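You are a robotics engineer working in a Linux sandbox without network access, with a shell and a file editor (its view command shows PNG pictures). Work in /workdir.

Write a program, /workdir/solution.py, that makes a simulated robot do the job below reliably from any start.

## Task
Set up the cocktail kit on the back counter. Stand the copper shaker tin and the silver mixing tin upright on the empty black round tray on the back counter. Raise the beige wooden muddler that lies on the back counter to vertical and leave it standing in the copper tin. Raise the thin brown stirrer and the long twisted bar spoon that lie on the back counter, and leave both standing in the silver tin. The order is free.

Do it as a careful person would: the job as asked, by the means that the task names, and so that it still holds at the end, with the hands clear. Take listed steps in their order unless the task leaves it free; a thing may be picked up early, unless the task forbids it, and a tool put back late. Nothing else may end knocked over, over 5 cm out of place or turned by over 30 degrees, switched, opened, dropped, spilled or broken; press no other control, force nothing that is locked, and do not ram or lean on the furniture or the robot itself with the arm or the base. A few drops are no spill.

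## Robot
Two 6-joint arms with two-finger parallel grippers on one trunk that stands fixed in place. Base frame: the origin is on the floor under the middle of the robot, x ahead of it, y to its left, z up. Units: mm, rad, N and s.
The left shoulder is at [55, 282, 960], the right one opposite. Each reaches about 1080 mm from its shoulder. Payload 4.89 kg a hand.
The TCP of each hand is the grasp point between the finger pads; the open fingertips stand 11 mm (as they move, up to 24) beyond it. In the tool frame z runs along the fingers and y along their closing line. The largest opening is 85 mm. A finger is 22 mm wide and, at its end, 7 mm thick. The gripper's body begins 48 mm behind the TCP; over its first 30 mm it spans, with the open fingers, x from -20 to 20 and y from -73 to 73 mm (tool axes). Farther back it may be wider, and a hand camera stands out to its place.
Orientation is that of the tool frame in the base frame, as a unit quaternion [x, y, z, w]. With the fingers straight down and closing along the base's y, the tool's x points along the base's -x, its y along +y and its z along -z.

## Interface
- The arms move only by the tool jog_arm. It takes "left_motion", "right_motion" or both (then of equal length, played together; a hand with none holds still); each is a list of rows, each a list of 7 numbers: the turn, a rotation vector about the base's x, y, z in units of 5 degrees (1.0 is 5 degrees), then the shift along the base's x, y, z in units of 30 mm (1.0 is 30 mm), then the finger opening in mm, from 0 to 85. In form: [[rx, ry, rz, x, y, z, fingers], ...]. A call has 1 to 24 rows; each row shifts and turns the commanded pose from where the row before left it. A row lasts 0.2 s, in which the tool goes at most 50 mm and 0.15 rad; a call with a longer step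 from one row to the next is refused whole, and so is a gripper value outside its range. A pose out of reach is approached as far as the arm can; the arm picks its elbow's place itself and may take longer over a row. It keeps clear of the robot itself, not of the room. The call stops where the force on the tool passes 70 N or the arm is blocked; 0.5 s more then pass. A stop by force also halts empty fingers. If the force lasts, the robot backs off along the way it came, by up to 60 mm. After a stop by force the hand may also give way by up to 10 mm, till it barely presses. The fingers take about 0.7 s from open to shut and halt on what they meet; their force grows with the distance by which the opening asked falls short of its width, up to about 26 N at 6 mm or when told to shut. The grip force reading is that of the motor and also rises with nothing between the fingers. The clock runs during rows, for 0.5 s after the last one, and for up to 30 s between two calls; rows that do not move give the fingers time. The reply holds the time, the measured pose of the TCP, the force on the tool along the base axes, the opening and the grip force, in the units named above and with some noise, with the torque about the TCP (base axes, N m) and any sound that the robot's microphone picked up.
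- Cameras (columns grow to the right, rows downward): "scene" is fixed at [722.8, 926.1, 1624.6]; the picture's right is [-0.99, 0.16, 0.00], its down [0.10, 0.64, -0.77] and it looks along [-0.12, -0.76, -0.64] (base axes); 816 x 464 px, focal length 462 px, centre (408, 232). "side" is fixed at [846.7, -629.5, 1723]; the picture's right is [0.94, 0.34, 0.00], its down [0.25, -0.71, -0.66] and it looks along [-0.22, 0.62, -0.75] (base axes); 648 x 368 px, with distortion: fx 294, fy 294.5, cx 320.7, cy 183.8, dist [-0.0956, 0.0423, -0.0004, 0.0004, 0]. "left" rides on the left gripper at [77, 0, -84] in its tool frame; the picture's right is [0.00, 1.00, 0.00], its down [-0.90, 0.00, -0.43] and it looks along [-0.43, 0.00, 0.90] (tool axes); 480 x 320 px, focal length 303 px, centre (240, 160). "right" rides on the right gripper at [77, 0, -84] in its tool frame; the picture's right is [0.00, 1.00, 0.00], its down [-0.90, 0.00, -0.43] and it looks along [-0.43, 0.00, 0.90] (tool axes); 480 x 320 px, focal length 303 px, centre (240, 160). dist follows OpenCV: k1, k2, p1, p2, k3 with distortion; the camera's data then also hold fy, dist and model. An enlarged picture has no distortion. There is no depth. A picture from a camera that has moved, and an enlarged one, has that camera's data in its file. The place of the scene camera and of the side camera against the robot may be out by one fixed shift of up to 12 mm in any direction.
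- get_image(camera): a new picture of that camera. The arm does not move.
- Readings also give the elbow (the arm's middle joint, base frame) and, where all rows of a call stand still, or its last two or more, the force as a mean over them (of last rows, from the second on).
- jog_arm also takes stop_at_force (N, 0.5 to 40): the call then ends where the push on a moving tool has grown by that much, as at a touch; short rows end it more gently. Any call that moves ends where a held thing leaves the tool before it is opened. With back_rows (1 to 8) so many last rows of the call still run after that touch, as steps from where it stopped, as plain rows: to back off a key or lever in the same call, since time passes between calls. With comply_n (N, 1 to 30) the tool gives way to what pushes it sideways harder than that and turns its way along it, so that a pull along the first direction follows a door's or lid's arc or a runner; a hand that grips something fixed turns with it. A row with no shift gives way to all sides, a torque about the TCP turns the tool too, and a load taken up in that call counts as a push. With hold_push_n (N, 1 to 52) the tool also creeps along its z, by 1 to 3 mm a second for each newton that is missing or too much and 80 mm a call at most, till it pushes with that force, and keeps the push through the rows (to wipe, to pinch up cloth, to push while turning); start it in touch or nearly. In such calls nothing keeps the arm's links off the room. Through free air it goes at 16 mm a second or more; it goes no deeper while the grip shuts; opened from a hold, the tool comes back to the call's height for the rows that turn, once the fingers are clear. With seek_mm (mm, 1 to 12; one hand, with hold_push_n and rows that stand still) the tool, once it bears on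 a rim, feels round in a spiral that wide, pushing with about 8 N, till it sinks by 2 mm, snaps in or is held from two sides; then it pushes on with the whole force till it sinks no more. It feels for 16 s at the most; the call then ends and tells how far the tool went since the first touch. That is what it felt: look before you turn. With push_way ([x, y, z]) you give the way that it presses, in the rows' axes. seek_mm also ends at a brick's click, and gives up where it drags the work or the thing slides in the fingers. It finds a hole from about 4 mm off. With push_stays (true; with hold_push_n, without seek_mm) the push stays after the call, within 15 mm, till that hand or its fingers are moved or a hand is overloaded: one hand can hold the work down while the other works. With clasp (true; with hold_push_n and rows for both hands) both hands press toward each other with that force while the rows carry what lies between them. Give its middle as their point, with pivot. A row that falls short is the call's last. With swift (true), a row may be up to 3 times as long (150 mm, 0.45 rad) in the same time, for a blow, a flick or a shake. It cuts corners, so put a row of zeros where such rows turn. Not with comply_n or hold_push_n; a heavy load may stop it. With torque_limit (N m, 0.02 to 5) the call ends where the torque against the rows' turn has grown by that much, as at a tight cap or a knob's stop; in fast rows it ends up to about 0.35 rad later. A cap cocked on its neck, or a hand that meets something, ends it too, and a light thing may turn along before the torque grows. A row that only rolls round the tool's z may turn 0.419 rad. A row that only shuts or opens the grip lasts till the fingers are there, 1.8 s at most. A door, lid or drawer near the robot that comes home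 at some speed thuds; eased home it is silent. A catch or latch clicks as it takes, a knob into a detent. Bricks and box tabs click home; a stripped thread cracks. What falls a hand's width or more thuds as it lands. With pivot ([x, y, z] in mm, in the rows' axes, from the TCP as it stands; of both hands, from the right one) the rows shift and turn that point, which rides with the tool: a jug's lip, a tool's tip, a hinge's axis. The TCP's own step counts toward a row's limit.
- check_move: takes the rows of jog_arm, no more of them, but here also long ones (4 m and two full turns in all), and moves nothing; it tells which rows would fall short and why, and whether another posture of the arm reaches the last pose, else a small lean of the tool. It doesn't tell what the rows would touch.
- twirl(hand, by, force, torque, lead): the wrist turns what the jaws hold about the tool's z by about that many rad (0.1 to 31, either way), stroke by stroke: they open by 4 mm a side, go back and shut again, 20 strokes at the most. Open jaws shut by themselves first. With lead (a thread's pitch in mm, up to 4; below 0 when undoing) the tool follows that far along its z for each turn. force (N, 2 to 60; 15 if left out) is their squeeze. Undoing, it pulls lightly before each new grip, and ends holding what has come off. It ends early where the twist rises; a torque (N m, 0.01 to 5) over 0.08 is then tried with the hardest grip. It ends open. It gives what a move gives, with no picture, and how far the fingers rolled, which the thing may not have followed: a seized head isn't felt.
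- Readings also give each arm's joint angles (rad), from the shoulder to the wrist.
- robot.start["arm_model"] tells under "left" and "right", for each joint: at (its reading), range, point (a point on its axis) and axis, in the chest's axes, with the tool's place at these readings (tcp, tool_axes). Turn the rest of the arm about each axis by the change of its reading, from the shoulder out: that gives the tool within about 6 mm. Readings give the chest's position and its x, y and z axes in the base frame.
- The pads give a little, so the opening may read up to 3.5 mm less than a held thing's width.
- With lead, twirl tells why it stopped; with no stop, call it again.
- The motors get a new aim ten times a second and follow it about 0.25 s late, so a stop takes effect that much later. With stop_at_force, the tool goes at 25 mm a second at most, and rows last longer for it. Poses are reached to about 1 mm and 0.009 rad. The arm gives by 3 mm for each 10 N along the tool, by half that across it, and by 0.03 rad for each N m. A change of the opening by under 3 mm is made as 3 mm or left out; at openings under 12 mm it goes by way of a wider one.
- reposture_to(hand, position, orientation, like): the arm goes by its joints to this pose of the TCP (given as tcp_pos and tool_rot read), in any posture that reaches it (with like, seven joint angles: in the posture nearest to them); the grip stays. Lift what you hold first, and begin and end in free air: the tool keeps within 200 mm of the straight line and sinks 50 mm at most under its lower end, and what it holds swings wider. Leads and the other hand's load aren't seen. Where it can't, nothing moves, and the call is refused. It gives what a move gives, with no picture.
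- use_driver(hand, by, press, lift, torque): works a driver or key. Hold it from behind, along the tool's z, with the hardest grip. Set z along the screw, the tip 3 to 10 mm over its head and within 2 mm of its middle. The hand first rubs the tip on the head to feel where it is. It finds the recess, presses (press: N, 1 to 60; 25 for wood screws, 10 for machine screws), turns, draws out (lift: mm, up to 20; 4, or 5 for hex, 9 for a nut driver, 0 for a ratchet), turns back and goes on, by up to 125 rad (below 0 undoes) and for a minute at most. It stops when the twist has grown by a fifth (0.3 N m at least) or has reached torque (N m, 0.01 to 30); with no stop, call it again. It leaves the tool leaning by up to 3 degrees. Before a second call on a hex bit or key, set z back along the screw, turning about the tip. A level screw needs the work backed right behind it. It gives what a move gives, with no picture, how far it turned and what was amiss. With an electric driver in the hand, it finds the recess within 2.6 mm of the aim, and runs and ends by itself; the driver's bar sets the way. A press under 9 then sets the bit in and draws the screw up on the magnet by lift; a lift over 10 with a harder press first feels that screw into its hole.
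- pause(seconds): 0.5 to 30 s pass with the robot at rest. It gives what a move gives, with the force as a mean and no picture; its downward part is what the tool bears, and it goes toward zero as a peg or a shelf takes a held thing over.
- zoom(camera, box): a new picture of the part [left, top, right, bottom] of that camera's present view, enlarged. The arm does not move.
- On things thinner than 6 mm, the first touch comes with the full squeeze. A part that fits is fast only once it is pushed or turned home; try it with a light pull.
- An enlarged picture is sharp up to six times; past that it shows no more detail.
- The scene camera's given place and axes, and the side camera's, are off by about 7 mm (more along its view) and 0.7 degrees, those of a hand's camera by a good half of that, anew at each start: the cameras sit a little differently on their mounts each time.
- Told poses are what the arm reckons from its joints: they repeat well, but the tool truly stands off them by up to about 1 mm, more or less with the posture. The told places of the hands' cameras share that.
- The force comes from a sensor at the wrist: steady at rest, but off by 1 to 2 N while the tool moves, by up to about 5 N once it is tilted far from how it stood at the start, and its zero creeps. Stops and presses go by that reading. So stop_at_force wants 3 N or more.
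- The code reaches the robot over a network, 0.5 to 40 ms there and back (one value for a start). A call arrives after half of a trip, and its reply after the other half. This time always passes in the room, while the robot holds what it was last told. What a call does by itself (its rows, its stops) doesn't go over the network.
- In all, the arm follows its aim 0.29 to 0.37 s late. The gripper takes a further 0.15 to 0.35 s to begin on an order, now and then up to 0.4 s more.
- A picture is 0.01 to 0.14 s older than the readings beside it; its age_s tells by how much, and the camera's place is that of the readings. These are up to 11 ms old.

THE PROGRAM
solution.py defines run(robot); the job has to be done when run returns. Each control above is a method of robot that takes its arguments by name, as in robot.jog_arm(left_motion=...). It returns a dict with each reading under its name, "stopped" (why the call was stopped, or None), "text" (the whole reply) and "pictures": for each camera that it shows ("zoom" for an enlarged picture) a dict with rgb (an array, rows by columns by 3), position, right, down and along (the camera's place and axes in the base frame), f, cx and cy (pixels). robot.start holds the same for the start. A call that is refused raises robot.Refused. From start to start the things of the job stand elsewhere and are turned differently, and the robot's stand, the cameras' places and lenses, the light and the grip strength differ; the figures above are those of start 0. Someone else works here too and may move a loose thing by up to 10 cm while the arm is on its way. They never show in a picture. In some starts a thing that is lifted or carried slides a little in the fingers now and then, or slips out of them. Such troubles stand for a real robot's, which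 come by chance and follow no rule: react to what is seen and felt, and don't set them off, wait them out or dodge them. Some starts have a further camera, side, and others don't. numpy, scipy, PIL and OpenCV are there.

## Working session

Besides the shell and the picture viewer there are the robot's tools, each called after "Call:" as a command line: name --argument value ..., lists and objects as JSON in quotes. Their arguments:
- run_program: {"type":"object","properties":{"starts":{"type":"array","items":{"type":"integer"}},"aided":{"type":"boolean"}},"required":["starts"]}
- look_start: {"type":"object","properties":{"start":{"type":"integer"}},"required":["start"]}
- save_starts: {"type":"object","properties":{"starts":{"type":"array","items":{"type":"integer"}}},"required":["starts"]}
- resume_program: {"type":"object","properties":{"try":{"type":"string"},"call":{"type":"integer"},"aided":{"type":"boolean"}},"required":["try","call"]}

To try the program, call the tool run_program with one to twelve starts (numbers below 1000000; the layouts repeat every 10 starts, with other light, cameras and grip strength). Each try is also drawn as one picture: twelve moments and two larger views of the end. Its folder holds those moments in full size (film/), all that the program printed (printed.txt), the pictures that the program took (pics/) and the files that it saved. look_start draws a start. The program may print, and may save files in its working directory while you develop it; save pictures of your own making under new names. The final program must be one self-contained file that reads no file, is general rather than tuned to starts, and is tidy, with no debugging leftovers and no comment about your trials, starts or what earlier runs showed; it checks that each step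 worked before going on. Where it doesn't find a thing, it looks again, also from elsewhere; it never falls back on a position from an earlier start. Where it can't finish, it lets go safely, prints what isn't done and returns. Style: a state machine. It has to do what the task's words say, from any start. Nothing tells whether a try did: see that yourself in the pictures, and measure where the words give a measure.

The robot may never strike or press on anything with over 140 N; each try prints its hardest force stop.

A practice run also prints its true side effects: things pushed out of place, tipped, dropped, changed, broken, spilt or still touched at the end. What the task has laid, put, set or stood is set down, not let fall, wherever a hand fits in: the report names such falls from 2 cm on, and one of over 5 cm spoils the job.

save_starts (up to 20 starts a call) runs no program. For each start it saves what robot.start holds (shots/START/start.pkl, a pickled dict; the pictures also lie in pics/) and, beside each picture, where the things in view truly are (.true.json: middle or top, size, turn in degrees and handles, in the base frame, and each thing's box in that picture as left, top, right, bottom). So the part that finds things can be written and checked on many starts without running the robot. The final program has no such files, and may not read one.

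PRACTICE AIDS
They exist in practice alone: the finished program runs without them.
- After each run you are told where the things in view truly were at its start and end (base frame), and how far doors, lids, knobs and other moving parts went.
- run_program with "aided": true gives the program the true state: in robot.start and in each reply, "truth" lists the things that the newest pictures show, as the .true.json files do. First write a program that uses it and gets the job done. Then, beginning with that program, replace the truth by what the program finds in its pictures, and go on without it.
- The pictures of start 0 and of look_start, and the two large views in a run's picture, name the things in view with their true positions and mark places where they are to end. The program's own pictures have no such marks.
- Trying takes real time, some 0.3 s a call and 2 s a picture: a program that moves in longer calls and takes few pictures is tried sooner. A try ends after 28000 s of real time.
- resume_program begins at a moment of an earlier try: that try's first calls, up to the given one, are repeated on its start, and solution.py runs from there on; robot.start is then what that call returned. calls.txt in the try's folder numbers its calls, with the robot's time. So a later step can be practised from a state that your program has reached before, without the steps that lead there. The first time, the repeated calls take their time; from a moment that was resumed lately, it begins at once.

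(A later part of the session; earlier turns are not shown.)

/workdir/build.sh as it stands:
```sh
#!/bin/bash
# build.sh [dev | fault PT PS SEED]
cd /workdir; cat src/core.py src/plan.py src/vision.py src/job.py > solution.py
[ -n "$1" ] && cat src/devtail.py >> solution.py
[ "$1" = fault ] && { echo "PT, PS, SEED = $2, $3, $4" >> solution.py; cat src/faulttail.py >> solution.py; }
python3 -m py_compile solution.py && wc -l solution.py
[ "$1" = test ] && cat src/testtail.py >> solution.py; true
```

```bash
cd /workdir && ./build.sh dev && awk '/== GRASP.*muddler/{p=1} /== SURVEY|== CHECK/{p=0} p' runs/023_start206/log.txt | cut -c1-190 | head -120
```

```text
1821 solution.py
== GRASP ('StandStick', 'muddler', 'left')
  197.3 l 5 feel [638.5, 221.6, 930.3] F [0.1, 0.0, 0.6] gap 50.0   
  199.6 l 9 feel [638.4, 221.5, 923.7] F [-0.4, 0.0, 0.8] gap 50.0 stopped in row 9 (left hand): the force on the tool changed by as much as was asked; the c  
  200.5 l 1  [638.4, 221.6, 926.8] F [-0.3, 0.3, -0.4] gap 50.0   
  202.3 l 3  [638.4, 221.6, 926.9] F [-0.1, 0.4, -0.3] gap 21.7   
== CARRY ('StandStick', 'muddler', 'left')
  204.0 l 5  [638.6, 221.4, 971.5] F [0.3, 0.5, -0.5] gap 21.7   
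  205.5 l 20  [639.2, 220.7, 972.6] F [0.0, 0.0, -0.4] gap 0.0 stopped in row 1 (left hand): the held thing left the tool; the commanded pose is now the   
FAILED the muddler slipped out of the fingers
== RECOVER ('StandStick', 'muddler', 'left')
  208.0 l 9  [639.2, 220.8, 1062.9] F [-0.2, 0.1, -0.5] gap 0.0   
== GRASP ('StandStick', 'muddler', 'left')
  237.1 l 5 feel [642.4, 228.1, 929.3] F [0.2, 0.1, 0.3] gap 50.0   
  239.1 l 8 feel [642.1, 226.9, 923.6] F [-0.2, 0.2, 1.2] gap 50.0 stopped in row 7 (left hand): the force on the tool changed by as much as was asked; the c  
  239.9 l 1  [642.1, 226.7, 926.7] F [0.1, 0.6, 0.2] gap 50.0   
  241.7 l 3  [642.1, 226.6, 926.7] F [0.0, 0.4, 0.4] gap 21.7   
== CARRY ('StandStick', 'muddler', 'left')
  243.4 l 5  [641.7, 226.9, 971.8] F [-0.2, 0.0, -0.8] gap 21.7   
  249.2 l 20  [698.9, 18.4, 1124.3] F [-1.3, -1.5, 0.5] gap 0.0 stopped in row 20 (left hand): the held thing left the tool; the commanded pose is now the  
FAILED the muddler slipped out of the fingers
== RECOVER ('StandStick', 'muddler', 'left')
  251.7 l 9  [698.6, 18.5, 1214.9] F [-0.9, -1.9, 0.3] gap 0.0   
== GRASP ('MoveUpright', 'muddler', 'left')
  280.7 l 9 feel [693.1, 25.4, 1071.2] F [-1.3, -1.4, 0.8] gap 50.0   
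  282.6 l 3  [693.1, 25.4, 1071.1] F [-1.1, -1.3, 1.0] gap 21.3   
== CARRY ('MoveUpright', 'muddler', 'left')
  284.2 l 5  [693.2, 25.3, 1116.3] F [-1.1, -1.9, -0.4] gap 21.3   
  285.5 l 1  [703.7, 17.5, 1120.4] F [-0.9, -1.2, -0.2] gap 21.3   
  287.6 l 8  [703.9, 16.5, 1301.3] F [-1.0, -1.5, 0.3] gap 0.0 stopped in row 8 (left hand): the held thing left the tool; the commanded pose is now the   
FAILED the muddler slipped out of the fingers
== RECOVER ('MoveUpright', 'muddler', 'left')
  290.1 l 9  [627.4, 58.5, 1324.0] F [-0.5, -1.9, 0.5] gap 0.0   
== GRASP ('MoveUpright', 'muddler', 'left')
  319.1 l 9 feel [697.7, 22.4, 1072.4] F [-1.3, -1.6, 0.5] gap 50.4   
  320.9 l 3  [697.8, 22.6, 1071.3] F [-1.1, -1.9, 0.8] gap 21.3   
== CARRY ('MoveUpright', 'muddler', 'left')
  322.6 l 5  [698.0, 22.5, 1116.6] F [-0.7, -1.6, -0.5] gap 21.3   
  323.8 l 1  [703.8, 16.3, 1121.5] F [-1.2, -1.7, -0.3] gap 21.3   
  325.5 l 8  [703.6, 15.5, 1270.7] F [-0.9, -1.7, 0.1] gap 0.0 stopped in row 7 (left hand): the held thing left the tool; the commanded pose is now the   
FAILED the muddler slipped out of the fingers
== RECOVER ('MoveUpright', 'muddler', 'left')
  327.9 l 9  [627.7, 57.3, 1294.1] F [-0.5, -2.1, 0.6] gap 0.0   
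== GRASP ('StandStick', 'muddler', 'left')
  356.4 l 5 feel [731.3, 222.2, 927.5] F [0.6, 0.1, 0.9] gap 50.0   
  358.5 l 9 feel [731.4, 223.5, 921.9] F [0.4, 0.0, 1.0] gap 50.0 stopped in row 8 (left hand): the force on the tool changed by as much as was asked; the c  
  359.3 l 1  [731.4, 223.5, 924.8] F [0.3, 0.1, 0.2] gap 50.0   
  361.1 l 3  [731.5, 223.5, 924.8] F [0.9, 0.2, 0.4] gap 22.4   
== CARRY ('StandStick', 'muddler', 'left')
  362.0 l 1  [731.3, 223.4, 927.8] F [0.6, 0.5, -0.4] gap 22.4   
  364.9 l 11  [715.8, 144.9, 927.4] F [0.7, 0.6, -0.1] gap 22.4   
  366.5 l 5  [715.8, 145.0, 972.8] F [0.1, 0.2, -0.6] gap 22.4   
  371.2 l 22  [701.5, 23.9, 1123.9] F [-0.7, -1.6, 0.8] gap 0.0 stopped in row 21 (left hand): the held thing left the tool; the commanded pose is now the  
FAILED the muddler slipped out of the fingers
== RECOVER ('StandStick', 'muddler', 'left')
  373.6 l 9  [701.4, 23.7, 1213.5] F [-0.7, -2.2, 0.5] gap 0.0   
== GRASP ('LayAside', 'muddler', 'left')
  403.0 l 5 feel [757.8, 3.5, 927.2] F [0.2, -0.1, 0.6] gap 50.4   
  405.0 l 8 feel [757.9, 3.3, 921.8] F [0.5, 0.0, 1.0] gap 50.4 stopped in row 7 (left hand): the force on the tool changed by as much as was asked; the c  
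  405.8 l 1  [757.8, 3.4, 924.8] F [0.5, 0.2, 0.1] gap 50.4   
  407.6 l 3  [757.8, 3.4, 925.0] F [0.4, 0.2, 0.0] gap 18.1   
== CARRY ('LayAside', 'muddler', 'left')
  408.5 l 1  [757.7, 3.8, 927.2] F [0.0, 0.5, -0.6] gap 18.1   
  409.8 l 3  [738.0, 1.0, 927.7] F [0.5, 0.0, -0.3] gap 18.1   
  411.4 l 5  [737.7, 1.0, 972.6] F [0.3, -0.3, -0.5] gap 18.1   
  415.6 l 18  [718.7, 293.5, 969.5] F [0.2, -0.1, 0.3] gap 0.0 stopped in row 18 (left hand): the held thing left the tool; the commanded pose is now the  
FAILED the muddler slipped out of the fingers
== RECOVER ('LayAside', 'muddler', 'left')
  418.1 l 9  [718.5, 293.5, 1060.2] F [-0.1, 0.4, -0.2] gap 0.0   
== GRASP ('StandStick', 'muddler', 'left')
  474.6 l 5 feel [688.0, 287.1, 930.4] F [0.0, -0.2, 0.8] gap 50.4   
  476.8 l 9 feel [688.2, 287.3, 923.5] F [0.0, 0.0, 1.4] gap 50.4 stopped in row 9 (left hand): the force on the tool changed by as much as was asked; the c  
  477.6 l 1  [688.1, 287.4, 926.6] F [0.0, -0.3, 0.1] gap 50.4   
  479.5 l 3  [688.1, 287.5, 926.6] F [-0.1, -0.1, 0.3] gap 21.7   
== CARRY ('StandStick', 'muddler', 'left')
  481.1 l 5  [688.2, 287.4, 971.6] F [-0.1, 0.0, -0.6] gap 21.7   
  486.3 l 18  [699.2, 18.2, 1125.5] F [-1.2, -1.5, 0.1] gap 21.7   
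  488.6 l 8  [699.7, 18.9, 1303.8] F [-1.2, -1.9, -0.3] gap 21.7   
  492.0 l 14  [672.0, -328.0, 1306.4] F [-1.4, -1.5, 0.0] gap 21.7   
  pic 72 right
      find_standing_tin 0.61/1.0 cop [667, -325, 905]->[667, -325, 1074] 0.0s
      find_standing_tin 0.55/1.0 cop [667, -325, 905]->[667, -325, 1074] 0.1s
      find_again cop [667, -325, 905]->[667, -325, 1074]
      find_held_stick 0.64/1.0 mud [652, -316, 1133]->[689, -338, 1333] 0.1s
== SET_DOWN ('StandStick', 'muddler', 'left')
  493.2 l 1  [666.9, -325.4, 1306.7] F [-1.4, -1.8, -0.1] gap 21.7   
  497.9 l 13 feel [667.3, -325.0, 1205.1] F [-1.3, -1.9, 0.7] gap 21.3   
  502.3 l 12 feel [667.6, -325.2, 1111.5] F [-1.3, -1.7, 0.3] gap 21.3   
  507.1 l 21 feel [667.9, -325.4, 1086.7] F [-1.5, -1.9, 0.6] gap 21.3   
  508.9 l 3  [667.8, -325.3, 1086.8] F [-1.3, -1.5, 1.5] gap 49.6   
```

```bash
cd /workdir && cat st.py && python3 st.py 2>&1 | tail -30
```

```text
import sys,re,glob,collections
tot=collections.Counter(); ev=collections.defaultdict(list); touch=collections.defaultdict(list)
for r in sorted(glob.glob('runs/008_*')+glob.glob('runs/01[0267]_*')+[x for a in sys.argv[1:] for x in glob.glob(f'runs/{a}_*')]):
    try: L=open(r+'/log.txt').read().split('\n')
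    except: continue
    cur=None
    for l in L:
        if l.startswith('=='):
            st=l.split()[1]
            if st=='CARRY' and ('StandStick' in l or 'MoveUp' in l): cur=dict(n=l.split("'")[3],k=0,t0=last_t,foot=None); tot[cur['n']]+=1
            elif st=='CHECK' and cur and cur['foot'] is not None: touch[cur['n']].append('%d%s'%(cur['foot']-(cur['hz']-cur['z'])-908,'*' if cur['st'] else '')); cur=None
            elif st not in('SET_DOWN',): cur=None
            phase=st
        m=re.match(r'\s+([\d.]+) ([lr]) (\d+) (feel)? ?\[([-\d., ]+)\].*gap ([\d.]+)(.*)',l)
        if m:
            last_t=float(m[1])
            if cur and m[2]=='l':
                cur['k']+=1; cur['z']=float(m[5].split(',')[2]); cur['p']=m[5]
                if m[4]: cur['st']='force' in m[7]
        m=re.search(r'find_held_stick.*\[([-\d, ]+)\]->',l)
        if m and cur: cur['foot']=float(m[1].split(',')[2]); cur['hz']=cur['z']
        if 'FAILED' in l and 'slipped' in l and cur: ev[cur['n']].append(f"{r[5:8]}/{r.split('start')[1]}:{phase[0]}{cur['k']}@{last_t-cur['t0']:.0f}s,z{cur['z']:.0f}")
for n in tot: print(n,tot[n],'grips',len(ev[n]),'slips:',' '.join(ev[n])); print('    release heights',' '.join(touch[n]))
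stirrer 61 grips 7 slips: 010/21:C1@2s,z964 012/33:C1@2s,z970 012/42:C2@5s,z1026 016/53:C2@8s,z1107 016/53:C2@5s,z1049 016/54:C3@9s,z1269 017/19:C3@8s,z1271
    release heights -1 0 6 0 -3 7 6 0 0 1* 2* 0 7 -1 0 10 8 -1 -2 0 0 0 7 0* 4* 10 8 1 0 -1 1* 7 7 0 7 10 0 0 0 0* 0 1 0 -1 11 0 0* 0 0 5 0 2 9*
muddler 66 grips 6 slips: 008/17:C2@7s,z1307 016/45:C4@13s,z1320 016/46:C2@6s,z1127 016/51:C3@10s,z1320 017/28:C4@6s,z1321 017/37:C3@5s,z1290
    release heights -1 2* 3* 1* 3* -1* 0* -5 5* 5* 1* 3* 1* 4* 1* 5* -1 3* 0* 0* 3* -2* 3* 0 4* 2* 2* 0* 4* 0* 1* 3* 9 13 2* 3* 0* 3* 7* 2* 1* 2* 0 2* 0* 1* 0* 0* 0* 6* 6*
bar spoon 66 grips 15 slips: 008/14:C1@2s,z964 008/14:C1@2s,z964 008/19:C1@2s,z963 010/21:C1@2s,z964 010/22:C2@7s,z1146 010/27:C1@2s,z964 010/31:C2@4s,z1026 012/37:C1@2s,z968 012/38:C1@1s,z969 012/42:C2@4s,z1034 016/51:C1@2s,z969 016/51:C2@3s,z989 016/53:C2@7s,z1146 017/19:C2@4s,z1015 017/22:S8@29s,z1101
    release heights -3* 0* -2* 5* -3* -4* -2* -3* -3* 2* 0* -4* -4* -3* 3* -1* -1* -5* 0* -1* -2* 0* -3* -1* -2* 0* 0* 3* 1* -2* -3* 4* 0* -2* 5* -3* -2* -1* 0* 0* -3* -1* 0* -3* -1* -3* -2* 0* 1* 0*
```

```bash
cd /workdir && sed "s#glob.glob('runs/008_\*')+glob.glob('runs/01\[0267\]_\*')+##" st.py > st2.py && python3 st2.py 018 019 020 021 022 023 | grep -v release
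```

```text
stirrer 78 grips 10 slips: 018/60:C2@4s,z1009 018/60:C2@4s,z1022 018/62:C3@10s,z1262 019/71:C4@10s,z1266 021/98:C2@6s,z1049 022/109:C1@2s,z969 023/200:C2@4s,z1019 023/201:C3@9s,z1263 023/203:C2@4s,z1024 023/206:C2@4s,z1074
muddler 90 grips 20 slips: 018/62:C2@5s,z1033 018/62:C1@2s,z970 019/69:C1@2s,z970 019/69:C2@7s,z1122 019/72:C3@9s,z1304 019/73:C1@2s,z971 021/100:C3@9s,z1304 021/103:C3@9s,z1301 022/105:C4@12s,z1301 022/105:C3@9s,z1116 022/111:C2@5s,z1014 022/93:C3@8s,z1284 022/98:C4@10s,z1305 023/201:C2@5s,z1006 023/201:C2@6s,z1112 023/206:C2@3s,z973 023/206:C2@8s,z1124 023/206:C3@5s,z1301 023/206:C3@5s,z1271 023/206:C4@10s,z1124
bar spoon 89 grips 11 slips: 018/59:C3@9s,z1278 018/59:C2@3s,z930 019/74:C4@10s,z1294 019/75:C1@1s,z969 020/89:C1@2s,z969 021/100:C1@2s,z968 021/102:C2@6s,z1124 022/105:C2@7s,z1146 022/112:C2@5s,z1079 022/112:C1@2s,z968 023/206:C1@1s,z969
```

```bash
cd /workdir && cat src/plan.py
```

```text
# ---------------------------------------------------------------- the things

@dataclass(frozen=True)
class TinShape:
    height: float
    foot: float      # radius at the base
    mouth: float     # radius at the rim
    spot: tuple      # where it is to stand, from the middle of the tray

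    @property
    def taper(self):
        return (self.mouth - self.foot) / self.height

    def radius(self, height):
        return self.foot + self.taper * height


@dataclass(frozen=True)
class StickShape:
    stations: tuple    # distances from the working end
    widths: tuple      # the half width at each station
    radius: float      # of the shaft; wider parts of a thin stick are flat
    holds: tuple       # pairs of the hand's pitch in degrees and its distance from the upper end, the securest first
    tin: str           # in which it is to stand

    @property
    def length(self):
        return self.stations[-1]

    @property
    def thin(self):
        return self.radius < 5


TINS = {"copper tin": TinShape(169.0, 30.5, 44.0, (-44.0, -52.0)),
        "silver tin": TinShape(149.0, 34.5, 44.5, (44.0, 52.0))}
STICKS = {"stirrer": StickShape((0, 4, 11, 18, 23, 171), (3, 8.5, 11, 8.5, 2, 2), 2.0,
                                ((90, 18), (80, 12)), "silver tin"),
          "muddler": StickShape((0, 15, 40, 110, 195, 205), (14, 14, 10.8, 9.5, 12, 9), 12.0,
                                ((105, 36), (90, 24), (80, 15)), "copper tin"),
          "bar spoon": StickShape((0, 12, 30, 42, 266, 280, 290), (4, 11, 11, 2.7, 2.7, 7, 4), 2.7,
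                                  ((90, 95), (80, 95)), "silver tin")}


@dataclass
class Body:
    """A tin or a stick: the segment from its base or working end (foot) to its other end (head)."""
    name: str
    foot: np.ndarray
    head: np.ndarray

    @property
    def axis(self):
        return unit(self.head - self.foot)

    @property
    def middle(self):
        return (self.foot + self.head) / 2

    @property
    def radii(self):
        if self.name in TINS:
            return TINS[self.name].foot, TINS[self.name].mouth
        return (max(STICKS[self.name].radius + 2, 6.0),) * 2

    @property
    def standing(self):
        return self.axis[2] > 0.7

    def moved(self, transform):
        return Body(self.name, transform(self.foot), transform(self.head))

    def distance(self, points):
        """The distance of points from a stick, or from the wall of a tin."""
        d = points - self.foot
        along, length = d @ self.axis, np.linalg.norm(self.head - self.foot)
        across = np.linalg.norm(d - along[..., None] * self.axis, axis=-1) - np.interp(along, [0, length], self.radii)
        return outside(np.abs(across) if self.name in TINS else across, np.maximum(-along, along - length))

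    def spheres(self):
        thin, thick = self.radii
        spheres = chain(self.foot + self.axis * thin, self.head - self.axis * thick * 0.6, thick, 20.0)
        spheres[:, 3] = np.linspace(thin + 0.1 * (thick - thin), thick, len(spheres))
        return spheres


# ---------------------------------------------------------------- planning

def outside(*excesses):
    """The signed distance from a box, given the excess over each of its bounds."""
    e = np.stack(np.broadcast_arrays(*excesses))
    return np.linalg.norm(np.maximum(e, 0), axis=0) + np.minimum(e.max(0), 0)


@dataclass
class Room:
    """What is known of the counter and of what is on it."""
    front: float = 480.0
    tray: np.ndarray = None
    bodies: dict = field(default_factory=dict)

    def floor(self, places):
        """The height of what a thing would stand on at these places (x, y)."""
        if self.tray is None:
            return np.full(len(places), COUNTER_Z)
        return COUNTER_Z + TRAY_FLOOR * (np.linalg.norm(places - self.tray, axis=1) < TRAY_FLAT)

    def places(self, step, near=None, within=0.0):
        """A grid of places (x, y) on the free part of the counter, or those of them near a point."""
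        right_end = -600.0 if self.tray is None else self.tray[1] - TRAY_RADIUS
        places = grid((self.front + 5, self.front + GLASS_DEPTH - 10, step), (right_end, 800, step))
        return places if near is None else places[np.linalg.norm(places - near[:2], axis=1) < within]

    def others(self, *names):
        return [body for name, body in self.bodies.items() if name not in names]

    def distance(self, points, skip=()):
        """The distance of points from the furniture and from the things not named in skip."""
        x, y, z = np.moveaxis(points, -1, 0)
        depth = x - self.front
        found = [outside(GLASS_DEPTH - depth, z - GLASS_TOP), outside(SHELF_DEPTH - depth, SHELF_UNDERSIDE - z),
                 outside(x - PLATE_FRONT, z - PLATE_TOP)]
        if "counter" not in skip:
            found.append(outside(-40 - depth, z - COUNTER_Z))
        if self.tray is not None:
            found.append(outside(-depth, y - self.tray[1] + TRAY_RADIUS + 15, z - STACK_TOP))
            if "tray" not in skip:
                found.append(outside(np.hypot(x - self.tray[0], y - self.tray[1]) - TRAY_RADIUS,
                                     z - COUNTER_Z - TRAY_RIM))
        return np.min(found + [body.distance(points) for body in self.others(*skip)], axis=0)


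def glide(a, b):
    """Poses on the straight way from a to b, as arrays of positions and rotations."""
    spin = Rotation.from_matrix(b.R @ a.R.T).as_rotvec()
    t = np.linspace(0, 1, 2 + int(np.linalg.norm(b.p - a.p) / 8 + np.linalg.norm(spin) / 0.04))[:, None]
    return a.p + t * (b.p - a.p), Rotation.from_rotvec(t * spin).as_matrix() @ a.R


def stay(pose):
    """The path that is only this pose."""
    return pose.p[None], pose.R[None]


class Failed(Exception):
    """A step did not work out."""


@contextmanager
def if_possible():
    """Reports a failed step and goes on."""
    try:
        yield
    except Failed as failure:
        print(f"Left out: {failure}")


def choose(options, clearance, least, enough, purpose):
    """Of the (drawback, option) pairs, the option that best trades its drawback against its clearance."""
    best, best_merit = None, -math.inf
    for drawback, option in sorted(options, key=lambda pair: pair[0]):
        if enough - drawback <= best_merit:
            break
        free = min(clearance(option), enough)
        if free >= least and free - drawback > best_merit:
            best, best_merit = option, free - drawback
    if best is None:
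        raise Failed(f"there is no room {purpose}")
    return best


class Link:
    """The connection to the robot, with its newest readings."""

    def __init__(self, robot):
        self.robot = robot
        self.readings = dict(robot.start)

    def jog(self, side, rows, **options):
        try:
            reply = self.robot.jog_arm(**{f"{side}_motion": rows}, **options)
        except self.robot.Refused as refusal:
            raise Failed(f"a move was refused: {refusal}") from None
        self.readings.update(reply)
        return reply["stopped"]

    def picture(self, camera):
        return self.robot.get_image(camera=camera)["pictures"][camera]


class Arm:
    """Plans and makes the moves of one arm, looks with its camera, and knows what its hand holds."""

    def __init__(self, side, link, room):
        self.side, self.link, self.room = side, link, room
        self.kinematics = Kinematics(side, link.robot.start)
        self.other = None
        self.opening = OPEN
        self.held = None              # a Body in the tool frame
        self.least_gap = EMPTY_GAP    # below this the fingers have lost it
        self.camera_error = camera_error(View(link.robot.start["pictures"][side]), self.pose, self.gap)

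    @property
    def pose(self):
        readings = self.link.readings
        return Pose(np.array(readings[f"{self.side}_tcp_pos"], float),
                    Rotation.from_quat(readings[f"{self.side}_tool_rot"]).as_matrix())

    @property
    def gap(self):
        return self.link.readings[f"{self.side}_finger_gap"]

    @property
    def holding(self):
        return self.held is not None and self.gap > self.least_gap

    @property
    def home(self):
        """A pose that overlooks this arm's end of the counter and is out of the other arm's way."""
        return overlooking(self.room.front - 20, 460.0 if self.side == "left" else -260.0)

    def view(self, picture):
        """A picture of this hand's camera, with the fingers and the other arm masked out."""
        hand, fingers = self.pose, finger_spheres(self.gap)
        (centres,), radii = self.other.spheres(stay(self.other.pose), self.other.gap)
        blockers = np.vstack([np.c_[hand.to_base(fingers[:, :3]), fingers[:, 3] + 2.5],
                              np.c_[centres, np.minimum(radii + 3, 50)]])
        return View({**picture, "position": picture["position"] + hand.R @ self.camera_error}, blockers)

    def look(self):
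        return self.view(self.link.picture(self.side))

    def spheres(self, path, opening, held=None):
        """The spheres of the links, then those of the hand and of what it holds, at each pose of a path."""
        p, R = path
        _, _, links, radii = self.kinematics.solve(p, R)
        local = hand_spheres(opening) if held is None else np.vstack([hand_spheres(opening), held.spheres()])
        hand = p[:, None] + np.einsum("nij,sj->nsi", R, local[:, :3])
        return np.concatenate([links, hand], axis=1), np.r_[radii, local[:, 3]]

    def clearance(self, path, opening, held=None, skip=(), beside=None):
        """The free room at each pose of a path, with the other hand at beside; below zero past a joint's limit."""
        q, margin, _, link_radii = self.kinematics.solve(*path)
        centres, radii = self.spheres(path, opening, held)
        (theirs,), their_radii = self.other.spheres(stay(beside or self.other.pose), OPEN, self.other.held)
        apart = (cdist(centres.reshape(-1, 3), theirs) - their_radii).min(1).reshape(centres.shape[:2])
        hand, forearm = centres[:, len(link_radii):, None], centres[:, None, :Kinematics.FOREARM]
        folded = np.linalg.norm(hand - forearm, axis=-1).min(2) - radii[0] - radii[len(link_radii):]
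        jump = np.r_[0, np.abs(np.diff(q, axis=0)).max(1)] > 0.5
        return np.min([(np.minimum(self.room.distance(centres, skip), apart - 15) - radii).min(1),
                       2 * folded.min(1) + 8, 1000 * (margin - 0.01 - jump * math.pi)], axis=0)

    def route(self, goal, room_wanted):
        """A short, low way to goal that keeps clear of everything, and keeps what is held over the counter."""
        start = self.pose
        q = np.vstack([self.kinematics.solve(*stay(end))[0] for end in (start, goal)])
        free_start, free_goal = (self.clearance(stay(end), self.opening, self.held)[0] for end in (start, goal))
        if free_goal < 0:
            raise Failed(f"the {self.side} arm has no room at {goal.p.round()}")

        def path_through(vias):
            knots = np.array([np.r_[start.p, 0], *vias, np.r_[goal.p, 1]])
            weight = np.r_[1, 1, 1, 200 * np.abs(q[1] - q[0])[3:].max()]
            s = np.r_[0, np.cumsum(np.linalg.norm(np.diff(knots, axis=0) * weight, axis=1) + 1e-6)]
            at = np.linspace(0, s[-1], 2 + int(s[-1] / 14))
            points = np.stack([np.interp(at, s, column) for column in knots.T], axis=1)
            return (points[:, :3], self.kinematics.orientation(q[0] + points[:, 3:] * (q[1] - q[0]))), at

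        def cost(vias):
            path, at = path_through(vias)
            needed = np.minimum(room_wanted, np.minimum(max(free_start, -20) + at / 8, free_goal + at[::-1] / 8) - 2)
            lack = max(float((needed - self.clearance(path, self.opening, self.held))[1:].max()), 0)
            risk = 0.0
            if self.held is not None:
                x, _, z = (path[0] + path[1] @ self.held.middle).T
                inside = np.minimum(self.room.front + 100, np.minimum(x[0] + at / 4, x[-1] + at[::-1] / 4))
                risk = max((inside - x).max() - 5, 0) + max(z.max() - max(z[0], z[-1]) - 5, 0)
            return at[-1] + 60 * lack + 5 * risk, lack, risk

        random = np.random.default_rng(1)
        best, (best_cost, lack, risk) = [], cost([])
        for trial in range(400):
            if lack == 0 and (trial >= 150 or not best and risk == 0):
                break
            spread = np.array([90.0, 90.0, 90.0 * (trial % 2), 0.3])
            if best and trial % 3:
                vias = best + random.normal(size=(2, 4)) * spread * 0.25
            else:
                t = np.sort(random.random(2))[:, None]
                vias = np.c_[start.p + t * (goal.p - start.p), t] + random.normal(size=(2, 4)) * spread
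            vias[:, 3] = np.sort(np.clip(vias[:, 3], 0, 1))
            if (new := cost(vias))[0] < best_cost:
                best, (best_cost, lack, risk) = list(vias), new
        if lack > 0.6 * room_wanted:
            raise Failed(f"the {self.side} arm finds no clear way to {goal.p.round()}")
        return path_through(best)[0]

    def rows(self, path, speed):
        """The rows that follow a path at speed (mm a row); faster moves ease in and out."""
        here = self.pose
        p, R = np.vstack([here.p, path[0][1:]]), Rotation.from_matrix(np.concatenate([here.R[None], path[1][1:]]))
        spins = (R[1:] * R[:-1].inv()).as_rotvec()
        effort = np.maximum(np.linalg.norm(np.diff(p, axis=0), axis=1) / speed,
                            np.linalg.norm(spins, axis=1) / min(0.13, speed / 250))
        s = np.r_[0, np.cumsum(effort + 1e-9)]
        pace = np.ones(math.ceil(s[-1]))
        if speed > 10 and s[-1] > 2:
            pace = np.r_[1 / 3, 2 / 3, pace[2:], 2 / 3, 1 / 3]
        index = np.interp(np.r_[0, np.cumsum(pace)] / pace.sum() * s[-1], s, np.arange(len(s)))
        i = np.minimum(index.astype(int), len(s) - 2)
        part = (index - i)[:, None]
        points = p[i] + part * (p[i + 1] - p[i])
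        turns = Rotation.from_rotvec(part * spins[i]) * R[i]
        steps = np.c_[np.degrees((turns[1:] * turns[:-1].inv()).as_rotvec()) / 5, np.diff(points, axis=0) / 30]
        return [[*map(float, step), self.opening] for step in steps]

    def follow(self, path, speed, **options):
        """Moves along a path; gives the reason if the move was stopped."""
        rows, stopped = self.rows(path, speed), None
        size = math.ceil(len(rows) / math.ceil(len(rows) / 24))
        for first in range(0, len(rows), size):
            stopped = self.link.jog(self.side, rows[first:first + size], **options)
            if self.held is not None and not self.holding:
                raise Failed(f"the {self.held.name} slipped out of the fingers")
            if stopped:
                break
        return stopped

    def reach(self, goal, path, speed):
        stopped = self.follow(path, speed)
        if stopped or np.linalg.norm(self.pose.p - goal.p) > 8:
            raise Failed(f"the {self.side} arm did not get to {goal.p.round()}: {stopped}")

    def slide(self, shift, speed=15.0):
        """Goes straight by shift."""
        goal = self.pose.shifted(shift)
        self.reach(goal, glide(self.pose, goal), speed)

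    def travel(self, goal, speed=40.0, room_wanted=25.0):
        """Goes to goal around whatever is in the way, unless it is there already."""
        if len(glide(self.pose, goal)[0]) > 2 or np.linalg.norm(self.pose.p - goal.p) > 1.5 \
                or abs(self.gap - self.opening) > 4 and self.held is None:
            self.reach(goal, self.route(goal, room_wanted), speed)

    def feel(self, shift, slowly):
        """Goes straight by shift, creeping over its last part, until something is touched; tells whether it was."""
        end = self.pose.shifted(shift)
        if np.linalg.norm(shift) > slowly + 1:
            if self.follow(glide(self.pose, end.shifted(-slowly * unit(shift))), 8.0, stop_at_force=4.5):
                return True
        return slowly > 0 and bool(self.follow(glide(self.pose, end), 1.2, stop_at_force=3.0))

    def fingers(self, opening):
        self.opening = float(opening)
        self.link.jog(self.side, [[0.0] * 6 + [self.opening]] * 3)
```

Call:
run_program --starts '[114,115,116,117,118,119,120,121,122,123,124,125]'

```text
start 114: the program ran to its end; ended at 285 s after 146 calls; force stops 0; side effects: none; picture: runs/024_start114/film.png
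truly, at the start (base frame, mm): copper shaker tin middle [626.0, 28.0, 985.0], turned -64.0 degrees; medium round tray middle [680.0, -273.0, 913.0], turned -3.0 degrees; mixing tin middle [772.0, 9.0, 975.0], turned -135.0 degrees; muddler middle [585.0, 434.0, 914.0], turned 108.0 degrees; drink stirrer middle [784.0, 352.0, 902.0], turned 64.0 degrees; bar spoon middle [690.0, 209.0, 904.0], turned 9.0 degrees
truly, at the end (base frame, mm): copper shaker tin middle [633.0, -324.0, 990.0], turned -69.0 degrees; medium round tray middle [680.0, -273.0, 913.0], turned -3.0 degrees; mixing tin middle [730.0, -219.0, 980.0], turned -144.0 degrees; muddler middle [643.0, -330.0, 1011.0], turned 151.0 degrees; drink stirrer middle [733.0, -228.0, 987.0], turned 152.0 degrees; bar spoon middle [760.0, -232.0, 1040.0], turned 148.0 degrees; water glass middle [716.0, -584.0, 1053.0], turned -129.0 degrees
APPROACH: the copper tin has been moved
The cocktail kit is set up.

start 115: the program ran to its end; ended at 336 s after 157 calls; force stops 0; side effects: none; picture: runs/024_start115/film.png
truly, at the start (base frame, mm): copper shaker tin middle [589.0, 55.0, 985.0], turned -156.0 degrees; medium round tray middle [715.0, -220.0, 913.0], turned -90.0 degrees; mixing tin middle [731.0, 114.0, 975.0], turned -37.0 degrees; muddler middle [623.0, 236.0, 913.0], turned -6.0 degrees; drink stirrer middle [778.0, 302.0, 902.0], turned 84.0 degrees; bar spoon middle [685.0, 434.0, 904.0], turned -178.0 degrees
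truly, at the end (base frame, mm): copper shaker tin middle [666.0, -271.0, 990.0], turned -149.0 degrees; medium round tray middle [715.0, -220.0, 913.0], turned -90.0 degrees; mixing tin middle [755.0, -165.0, 980.0], turned -62.0 degrees; muddler middle [676.0, -276.0, 1011.0], turned 156.0 degrees; drink stirrer middle [763.0, -164.0, 987.0], turned 151.0 degrees; bar spoon middle [782.0, -183.0, 1040.0], turned 156.0 degrees; water glass middle [716.0, -534.0, 1053.0], turned -129.0 degrees; water glass middle [657.0, -584.0, 1053.0], turned -93.0 degrees
GRASP: the fingers did not get hold of the bar spoon
The cocktail kit is set up.

start 116: the program ran to its end; ended at 302 s after 150 calls; force stops 0; side effects: none; picture: runs/024_start116/film.png
truly, at the start (base frame, mm): copper shaker tin middle [616.0, -8.0, 985.0], turned 100.0 degrees; medium round tray middle [715.0, -270.0, 913.0], turned -90.0 degrees; mixing tin middle [762.0, -24.0, 975.0], turned -15.0 degrees; muddler middle [603.0, 158.0, 914.0], turned -120.0 degrees; drink stirrer middle [766.0, 161.0, 902.0], turned 154.0 degrees; bar spoon middle [694.0, 460.0, 904.0], turned 80.0 degrees
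truly, at the end (base frame, mm): copper shaker tin middle [669.0, -323.0, 990.0], turned 102.0 degrees; medium round tray middle [715.0, -270.0, 913.0], turned -90.0 degrees; mixing tin middle [756.0, -218.0, 980.0], turned -13.0 degrees; muddler middle [670.0, -319.0, 1011.0], turned -39.0 degrees; drink stirrer middle [767.0, -214.0, 987.0], turned 149.0 degrees; bar spoon middle [781.0, -239.0, 1040.0], turned 148.0 degrees; water glass middle [716.0, -584.0, 1053.0], turned -129.0 degrees
CARRY: the muddler slipped out of the fingers
The cocktail kit is set up.

start 117: the program ran to its end; ended at 316 s after 157 calls; force stops 0; side effects: none; picture: runs/024_start117/film.png
truly, at the start (base frame, mm): copper shaker tin middle [598.0, -17.0, 985.0], turned -165.0 degrees; medium round tray middle [665.0, -270.0, 913.0], turned -90.0 degrees; mixing tin middle [753.0, 18.0, 975.0], turned -143.0 degrees; muddler middle [560.0, 244.0, 914.0], turned 73.0 degrees; drink stirrer middle [754.0, 214.0, 902.0], turned -92.0 degrees; bar spoon middle [660.0, 300.0, 904.0], turned -90.0 degrees
truly, at the end (base frame, mm): copper shaker tin middle [620.0, -319.0, 990.0], turned -158.0 degrees; medium round tray middle [665.0, -270.0, 913.0], turned -90.0 degrees; mixing tin middle [707.0, -215.0, 980.0], turned -139.0 degrees; muddler middle [633.0, -319.0, 1011.0], turned 156.0 degrees; drink stirrer middle [717.0, -210.0, 987.0], turned 158.0 degrees; bar spoon middle [730.0, -239.0, 1041.0], turned 150.0 degrees; water glass middle [666.0, -584.0, 1053.0], turned -129.0 degrees
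CARRY: the bar spoon slipped out of the fingers
The cocktail kit is set up.

start 118: the program ran to its end; ended at 273 s after 134 calls; force stops 0; side effects: none; picture: runs/024_start118/film.png
truly, at the start (base frame, mm): copper shaker tin middle [638.0, 62.0, 985.0], turned -21.0 degrees; medium round tray middle [715.0, -270.0, 913.0], turned -90.0 degrees; mixing tin middle [808.0, -4.0, 975.0], turned -109.0 degrees; muddler middle [629.0, 212.0, 914.0], turned 143.0 degrees; drink stirrer middle [749.0, 329.0, 902.0], turned 4.0 degrees; bar spoon middle [677.0, 507.0, 904.0], turned -136.0 degrees
truly, at the end (base frame, mm): copper shaker tin middle [669.0, -321.0, 990.0], turned -18.0 degrees; medium round tray middle [715.0, -270.0, 913.0], turned -90.0 degrees; mixing tin middle [756.0, -216.0, 980.0], turned -111.0 degrees; muddler middle [682.0, -322.0, 1011.0], turned 154.0 degrees; drink stirrer middle [761.0, -222.0, 987.0], turned 158.0 degrees; bar spoon middle [787.0, -227.0, 1040.0], turned 153.0 degrees; water glass middle [716.0, -584.0, 1053.0], turned -129.0 degrees
The cocktail kit is set up.

start 119: the program ran to its end; ended at 407 s after 210 calls; force stops 0; side effects: none; picture: runs/024_start119/film.png
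truly, at the start (base frame, mm): copper shaker tin middle [615.0, -31.0, 985.0], turned 98.0 degrees; medium round tray middle [665.0, -270.0, 913.0], turned -90.0 degrees; mixing tin middle [747.0, 10.0, 975.0], turned -73.0 degrees; muddler middle [545.0, 355.0, 914.0], turned 69.0 degrees; drink stirrer middle [600.0, 150.0, 902.0], turned -162.0 degrees; bar spoon middle [659.0, 432.0, 904.0], turned -93.0 degrees
truly, at the end (base frame, mm): copper shaker tin middle [623.0, -319.0, 990.0], turned 104.0 degrees; medium round tray middle [665.0, -270.0, 913.0], turned -90.0 degrees; mixing tin middle [703.0, -217.0, 980.0], turned -66.0 degrees; muddler middle [634.0, -323.0, 1011.0], turned 158.0 degrees; drink stirrer middle [717.0, -213.0, 989.0], turned 151.0 degrees; bar spoon middle [731.0, -235.0, 1040.0], turned 155.0 degrees; water glass middle [666.0, -584.0, 1053.0], turned -129.0 degrees
CARRY: the copper tin has slid in the fingers
CARRY: the silver tin has slid in the fingers
CARRY: the silver tin has slid in the fingers
CARRY: the muddler slipped out of the fingers
The cocktail kit is set up.

start 120: the program ran to its end; ended at 281 s after 132 calls; force stops 0; side effects: none; picture: runs/024_start120/film.png
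truly, at the start (base frame, mm): copper shaker tin middle [686.0, 96.0, 985.0], turned -62.0 degrees; medium round tray middle [724.0, -199.0, 913.0], turned 91.0 degrees; mixing tin middle [831.0, 54.0, 975.0], turned -70.0 degrees; muddler middle [704.0, 299.0, 914.0], turned 74.0 degrees; drink stirrer middle [853.0, 281.0, 902.0], turned 70.0 degrees; bar spoon middle [624.0, 421.0, 904.0], turned -96.0 degrees
truly, at the end (base frame, mm): copper shaker tin middle [679.0, -252.0, 990.0], turned -56.0 degrees; medium round tray middle [724.0, -199.0, 913.0], turned 91.0 degrees; mixing tin middle [765.0, -145.0, 980.0], turned -140.0 degrees; muddler middle [690.0, -257.0, 1011.0], turned 151.0 degrees; drink stirrer middle [782.0, -155.0, 991.0], turned 155.0 degrees; bar spoon middle [797.0, -156.0, 1040.0], turned 153.0 degrees; water glass middle [766.0, -534.0, 1053.0], turned -129.0 degrees; water glass middle [707.0, -584.0, 1053.0], turned -93.0 degrees
The cocktail kit is set up.

start 121: the program ran to its end; ended at 690 s after 314 calls; force stops 0; side effects: none; picture: runs/024_start121/film.png
truly, at the start (base frame, mm): copper shaker tin middle [567.0, 70.0, 985.0], turned -124.0 degrees; medium round tray middle [636.0, -351.0, 913.0], turned 3.0 degrees; mixing tin middle [704.0, 16.0, 975.0], turned 77.0 degrees; muddler middle [581.0, 267.0, 914.0], turned -94.0 degrees; drink stirrer middle [721.0, 320.0, 902.0], turned 84.0 degrees; bar spoon middle [660.0, 250.0, 904.0], turned -90.0 degrees
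truly, at the end (base frame, mm): copper shaker tin middle [587.0, -403.0, 990.0], turned -119.0 degrees; medium round tray middle [636.0, -351.0, 913.0], turned 3.0 degrees; mixing tin middle [679.0, -288.0, 980.0], turned 93.0 degrees; muddler middle [587.0, -403.0, 1011.0], turned 3.0 degrees; drink stirrer middle [684.0, -300.0, 988.0], turned 158.0 degrees; bar spoon middle [708.0, -303.0, 1040.0], turned 147.0 degrees
SET_DOWN: the stirrer slipped out of the fingers
GRASP: the fingers did not get hold of the stirrer
CARRY: the muddler slipped out of the fingers
APPROACH: the right arm has no room at [ 651. -456. 1308.]
CARRY: the bar spoon slipped out of the fingers
CARRY: the bar spoon slipped out of the fingers
The cocktail kit is set up.

start 122: the program ran to its end; ended at 272 s after 131 calls; force stops 0; side effects: none; picture: runs/024_start122/film.png
truly, at the start (base frame, mm): copper shaker tin middle [631.0, 52.0, 985.0], turned 164.0 degrees; medium round tray middle [693.0, -197.0, 913.0], turned 94.0 degrees; mixing tin middle [811.0, 114.0, 975.0], turned 167.0 degrees; muddler middle [597.0, 396.0, 914.0], turned 94.0 degrees; drink stirrer middle [799.0, 312.0, 902.0], turned 81.0 degrees; bar spoon middle [710.0, 300.0, 904.0], turned -90.0 degrees
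truly, at the end (base frame, mm): copper shaker tin middle [649.0, -248.0, 990.0], turned 167.0 degrees; medium round tray middle [693.0, -197.0, 913.0], turned 94.0 degrees; mixing tin middle [734.0, -147.0, 980.0], turned 165.0 degrees; muddler middle [663.0, -248.0, 1011.0], turned 157.0 degrees; drink stirrer middle [737.0, -156.0, 987.0], turned 142.0 degrees; bar spoon middle [760.0, -167.0, 1041.0], turned 137.0 degrees; water glass middle [716.0, -584.0, 1053.0], turned -129.0 degrees
The cocktail kit is set up.

start 123: the program ran to its end; ended at 293 s after 151 calls; force stops 0; side effects: none; picture: runs/024_start123/film.png
truly, at the start (base frame, mm): copper shaker tin middle [598.0, 28.0, 985.0], turned -41.0 degrees; medium round tray middle [665.0, -270.0, 913.0], turned -90.0 degrees; mixing tin middle [762.0, 122.0, 975.0], turned 7.0 degrees; muddler middle [537.0, 236.0, 914.0], turned 106.0 degrees; drink stirrer middle [745.0, 360.0, 902.0], turned 116.0 degrees; bar spoon middle [643.0, 398.0, 904.0], turned -90.0 degrees
truly, at the end (base frame, mm): copper shaker tin middle [616.0, -319.0, 990.0], turned -41.0 degrees; medium round tray middle [665.0, -270.0, 913.0], turned -90.0 degrees; mixing tin middle [701.0, -215.0, 980.0], turned -22.0 degrees; muddler middle [627.0, -327.0, 1011.0], turned 152.0 degrees; drink stirrer middle [704.0, -227.0, 988.0], turned 153.0 degrees; bar spoon middle [731.0, -228.0, 1040.0], turned 149.0 degrees; water glass middle [666.0, -584.0, 1053.0], turned -129.0 degrees
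The cocktail kit is set up.

start 124: the program ran to its end; ended at 262 s after 132 calls; force stops 0; side effects: none; picture: runs/024_start124/film.png
truly, at the start (base frame, mm): copper shaker tin middle [626.0, 28.0, 985.0], turned -64.0 degrees; medium round tray middle [680.0, -273.0, 913.0], turned -3.0 degrees; mixing tin middle [772.0, 9.0, 975.0], turned -135.0 degrees; muddler middle [585.0, 434.0, 914.0], turned 108.0 degrees; drink stirrer middle [784.0, 352.0, 902.0], turned 64.0 degrees; bar spoon middle [690.0, 209.0, 904.0], turned 9.0 degrees
truly, at the end (base frame, mm): copper shaker tin middle [638.0, -329.0, 990.0], turned -79.0 degrees; medium round tray middle [680.0, -273.0, 913.0], turned -3.0 degrees; mixing tin middle [722.0, -215.0, 980.0], turned -131.0 degrees; muddler middle [645.0, -341.0, 1011.0], turned 142.0 degrees; drink stirrer middle [726.0, -225.0, 987.0], turned 156.0 degrees; bar spoon middle [754.0, -225.0, 1041.0], turned 150.0 degrees; water glass middle [716.0, -584.0, 1053.0], turned -129.0 degrees
The cocktail kit is set up.

start 125: the program ran to its end; ended at 278 s after 132 calls; force stops 0; side effects: none; picture: runs/024_start125/film.png
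truly, at the start (base frame, mm): copper shaker tin middle [589.0, 55.0, 985.0], turned -156.0 degrees; medium round tray middle [715.0, -220.0, 913.0], turned -90.0 degrees; mixing tin middle [731.0, 114.0, 975.0], turned -37.0 degrees; muddler middle [623.0, 236.0, 913.0], turned -6.0 degrees; drink stirrer middle [778.0, 302.0, 902.0], turned 84.0 degrees; bar spoon middle [685.0, 434.0, 904.0], turned -178.0 degrees
truly, at the end (base frame, mm): copper shaker tin middle [662.0, -271.0, 990.0], turned -158.0 degrees; medium round tray middle [715.0, -220.0, 913.0], turned -90.0 degrees; mixing tin middle [760.0, -163.0, 980.0], turned -61.0 degrees; muddler middle [671.0, -278.0, 1011.0], turned 151.0 degrees; drink stirrer middle [763.0, -172.0, 988.0], turned 151.0 degrees; bar spoon middle [789.0, -179.0, 1040.0], turned 143.0 degrees; water glass middle [716.0, -534.0, 1053.0], turned -129.0 degrees; water glass middle [657.0, -583.0, 1053.0], turned -93.0 degrees
The cocktail kit is set up.
```

```bash
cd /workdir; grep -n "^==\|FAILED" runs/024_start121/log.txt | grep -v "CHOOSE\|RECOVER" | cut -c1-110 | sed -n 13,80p
```

```text
107:== SURVEY None
135:== APPROACH ('StandStick', 'stirrer', 'left')
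143:== GRASP ('StandStick', 'stirrer', 'left')
151:== CARRY ('StandStick', 'stirrer', 'left')
161:== SET_DOWN ('StandStick', 'stirrer', 'left')
165:FAILED the stirrer slipped out of the fingers
168:== SURVEY None
219:== APPROACH ('LayAside', 'stirrer', 'left')
226:== GRASP ('LayAside', 'stirrer', 'left')
234:FAILED the fingers did not get hold of the stirrer
238:== SURVEY None
337:== APPROACH ('StandStick', 'muddler', 'left')
345:== GRASP ('StandStick', 'muddler', 'left')
350:== CARRY ('StandStick', 'muddler', 'left')
353:FAILED the muddler slipped out of the fingers
356:== SURVEY None
464:== APPROACH ('LayAside', 'muddler', 'left')
471:== GRASP ('LayAside', 'muddler', 'left')
476:== CARRY ('LayAside', 'muddler', 'left')
481:== SET_DOWN ('LayAside', 'muddler', 'left')
485:== CHECK ('LayAside', 'muddler', 'left')
490:== APPROACH ('StandStick', 'muddler', 'left')
498:== GRASP ('StandStick', 'muddler', 'left')
503:== CARRY ('StandStick', 'muddler', 'left')
513:== SET_DOWN ('StandStick', 'muddler', 'left')
519:== CHECK ('StandStick', 'muddler', 'left')
527:== APPROACH ('StandStick', 'bar spoon', 'left')
528:FAILED the right arm has no room at [ 651. -456. 1308.]
531:== SURVEY None
657:== APPROACH ('StandStick', 'bar spoon', 'left')
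665:== GRASP ('StandStick', 'bar spoon', 'left')
673:== CARRY ('StandStick', 'bar spoon', 'left')
675:FAILED the bar spoon slipped out of the fingers
678:== SURVEY None
804:== APPROACH ('StandStick', 'bar spoon', 'left')
812:== GRASP ('StandStick', 'bar spoon', 'left')
820:== CARRY ('StandStick', 'bar spoon', 'left')
823:FAILED the bar spoon slipped out of the fingers
826:== SURVEY None
952:== APPROACH ('StandStick', 'bar spoon', 'left')
960:== GRASP ('StandStick', 'bar spoon', 'left')
968:== CARRY ('StandStick', 'bar spoon', 'left')
978:== SET_DOWN ('StandStick', 'bar spoon', 'left')
984:== CHECK ('StandStick', 'bar spoon', 'left')
992:== SURVEY None
1128:== FINISH None
```

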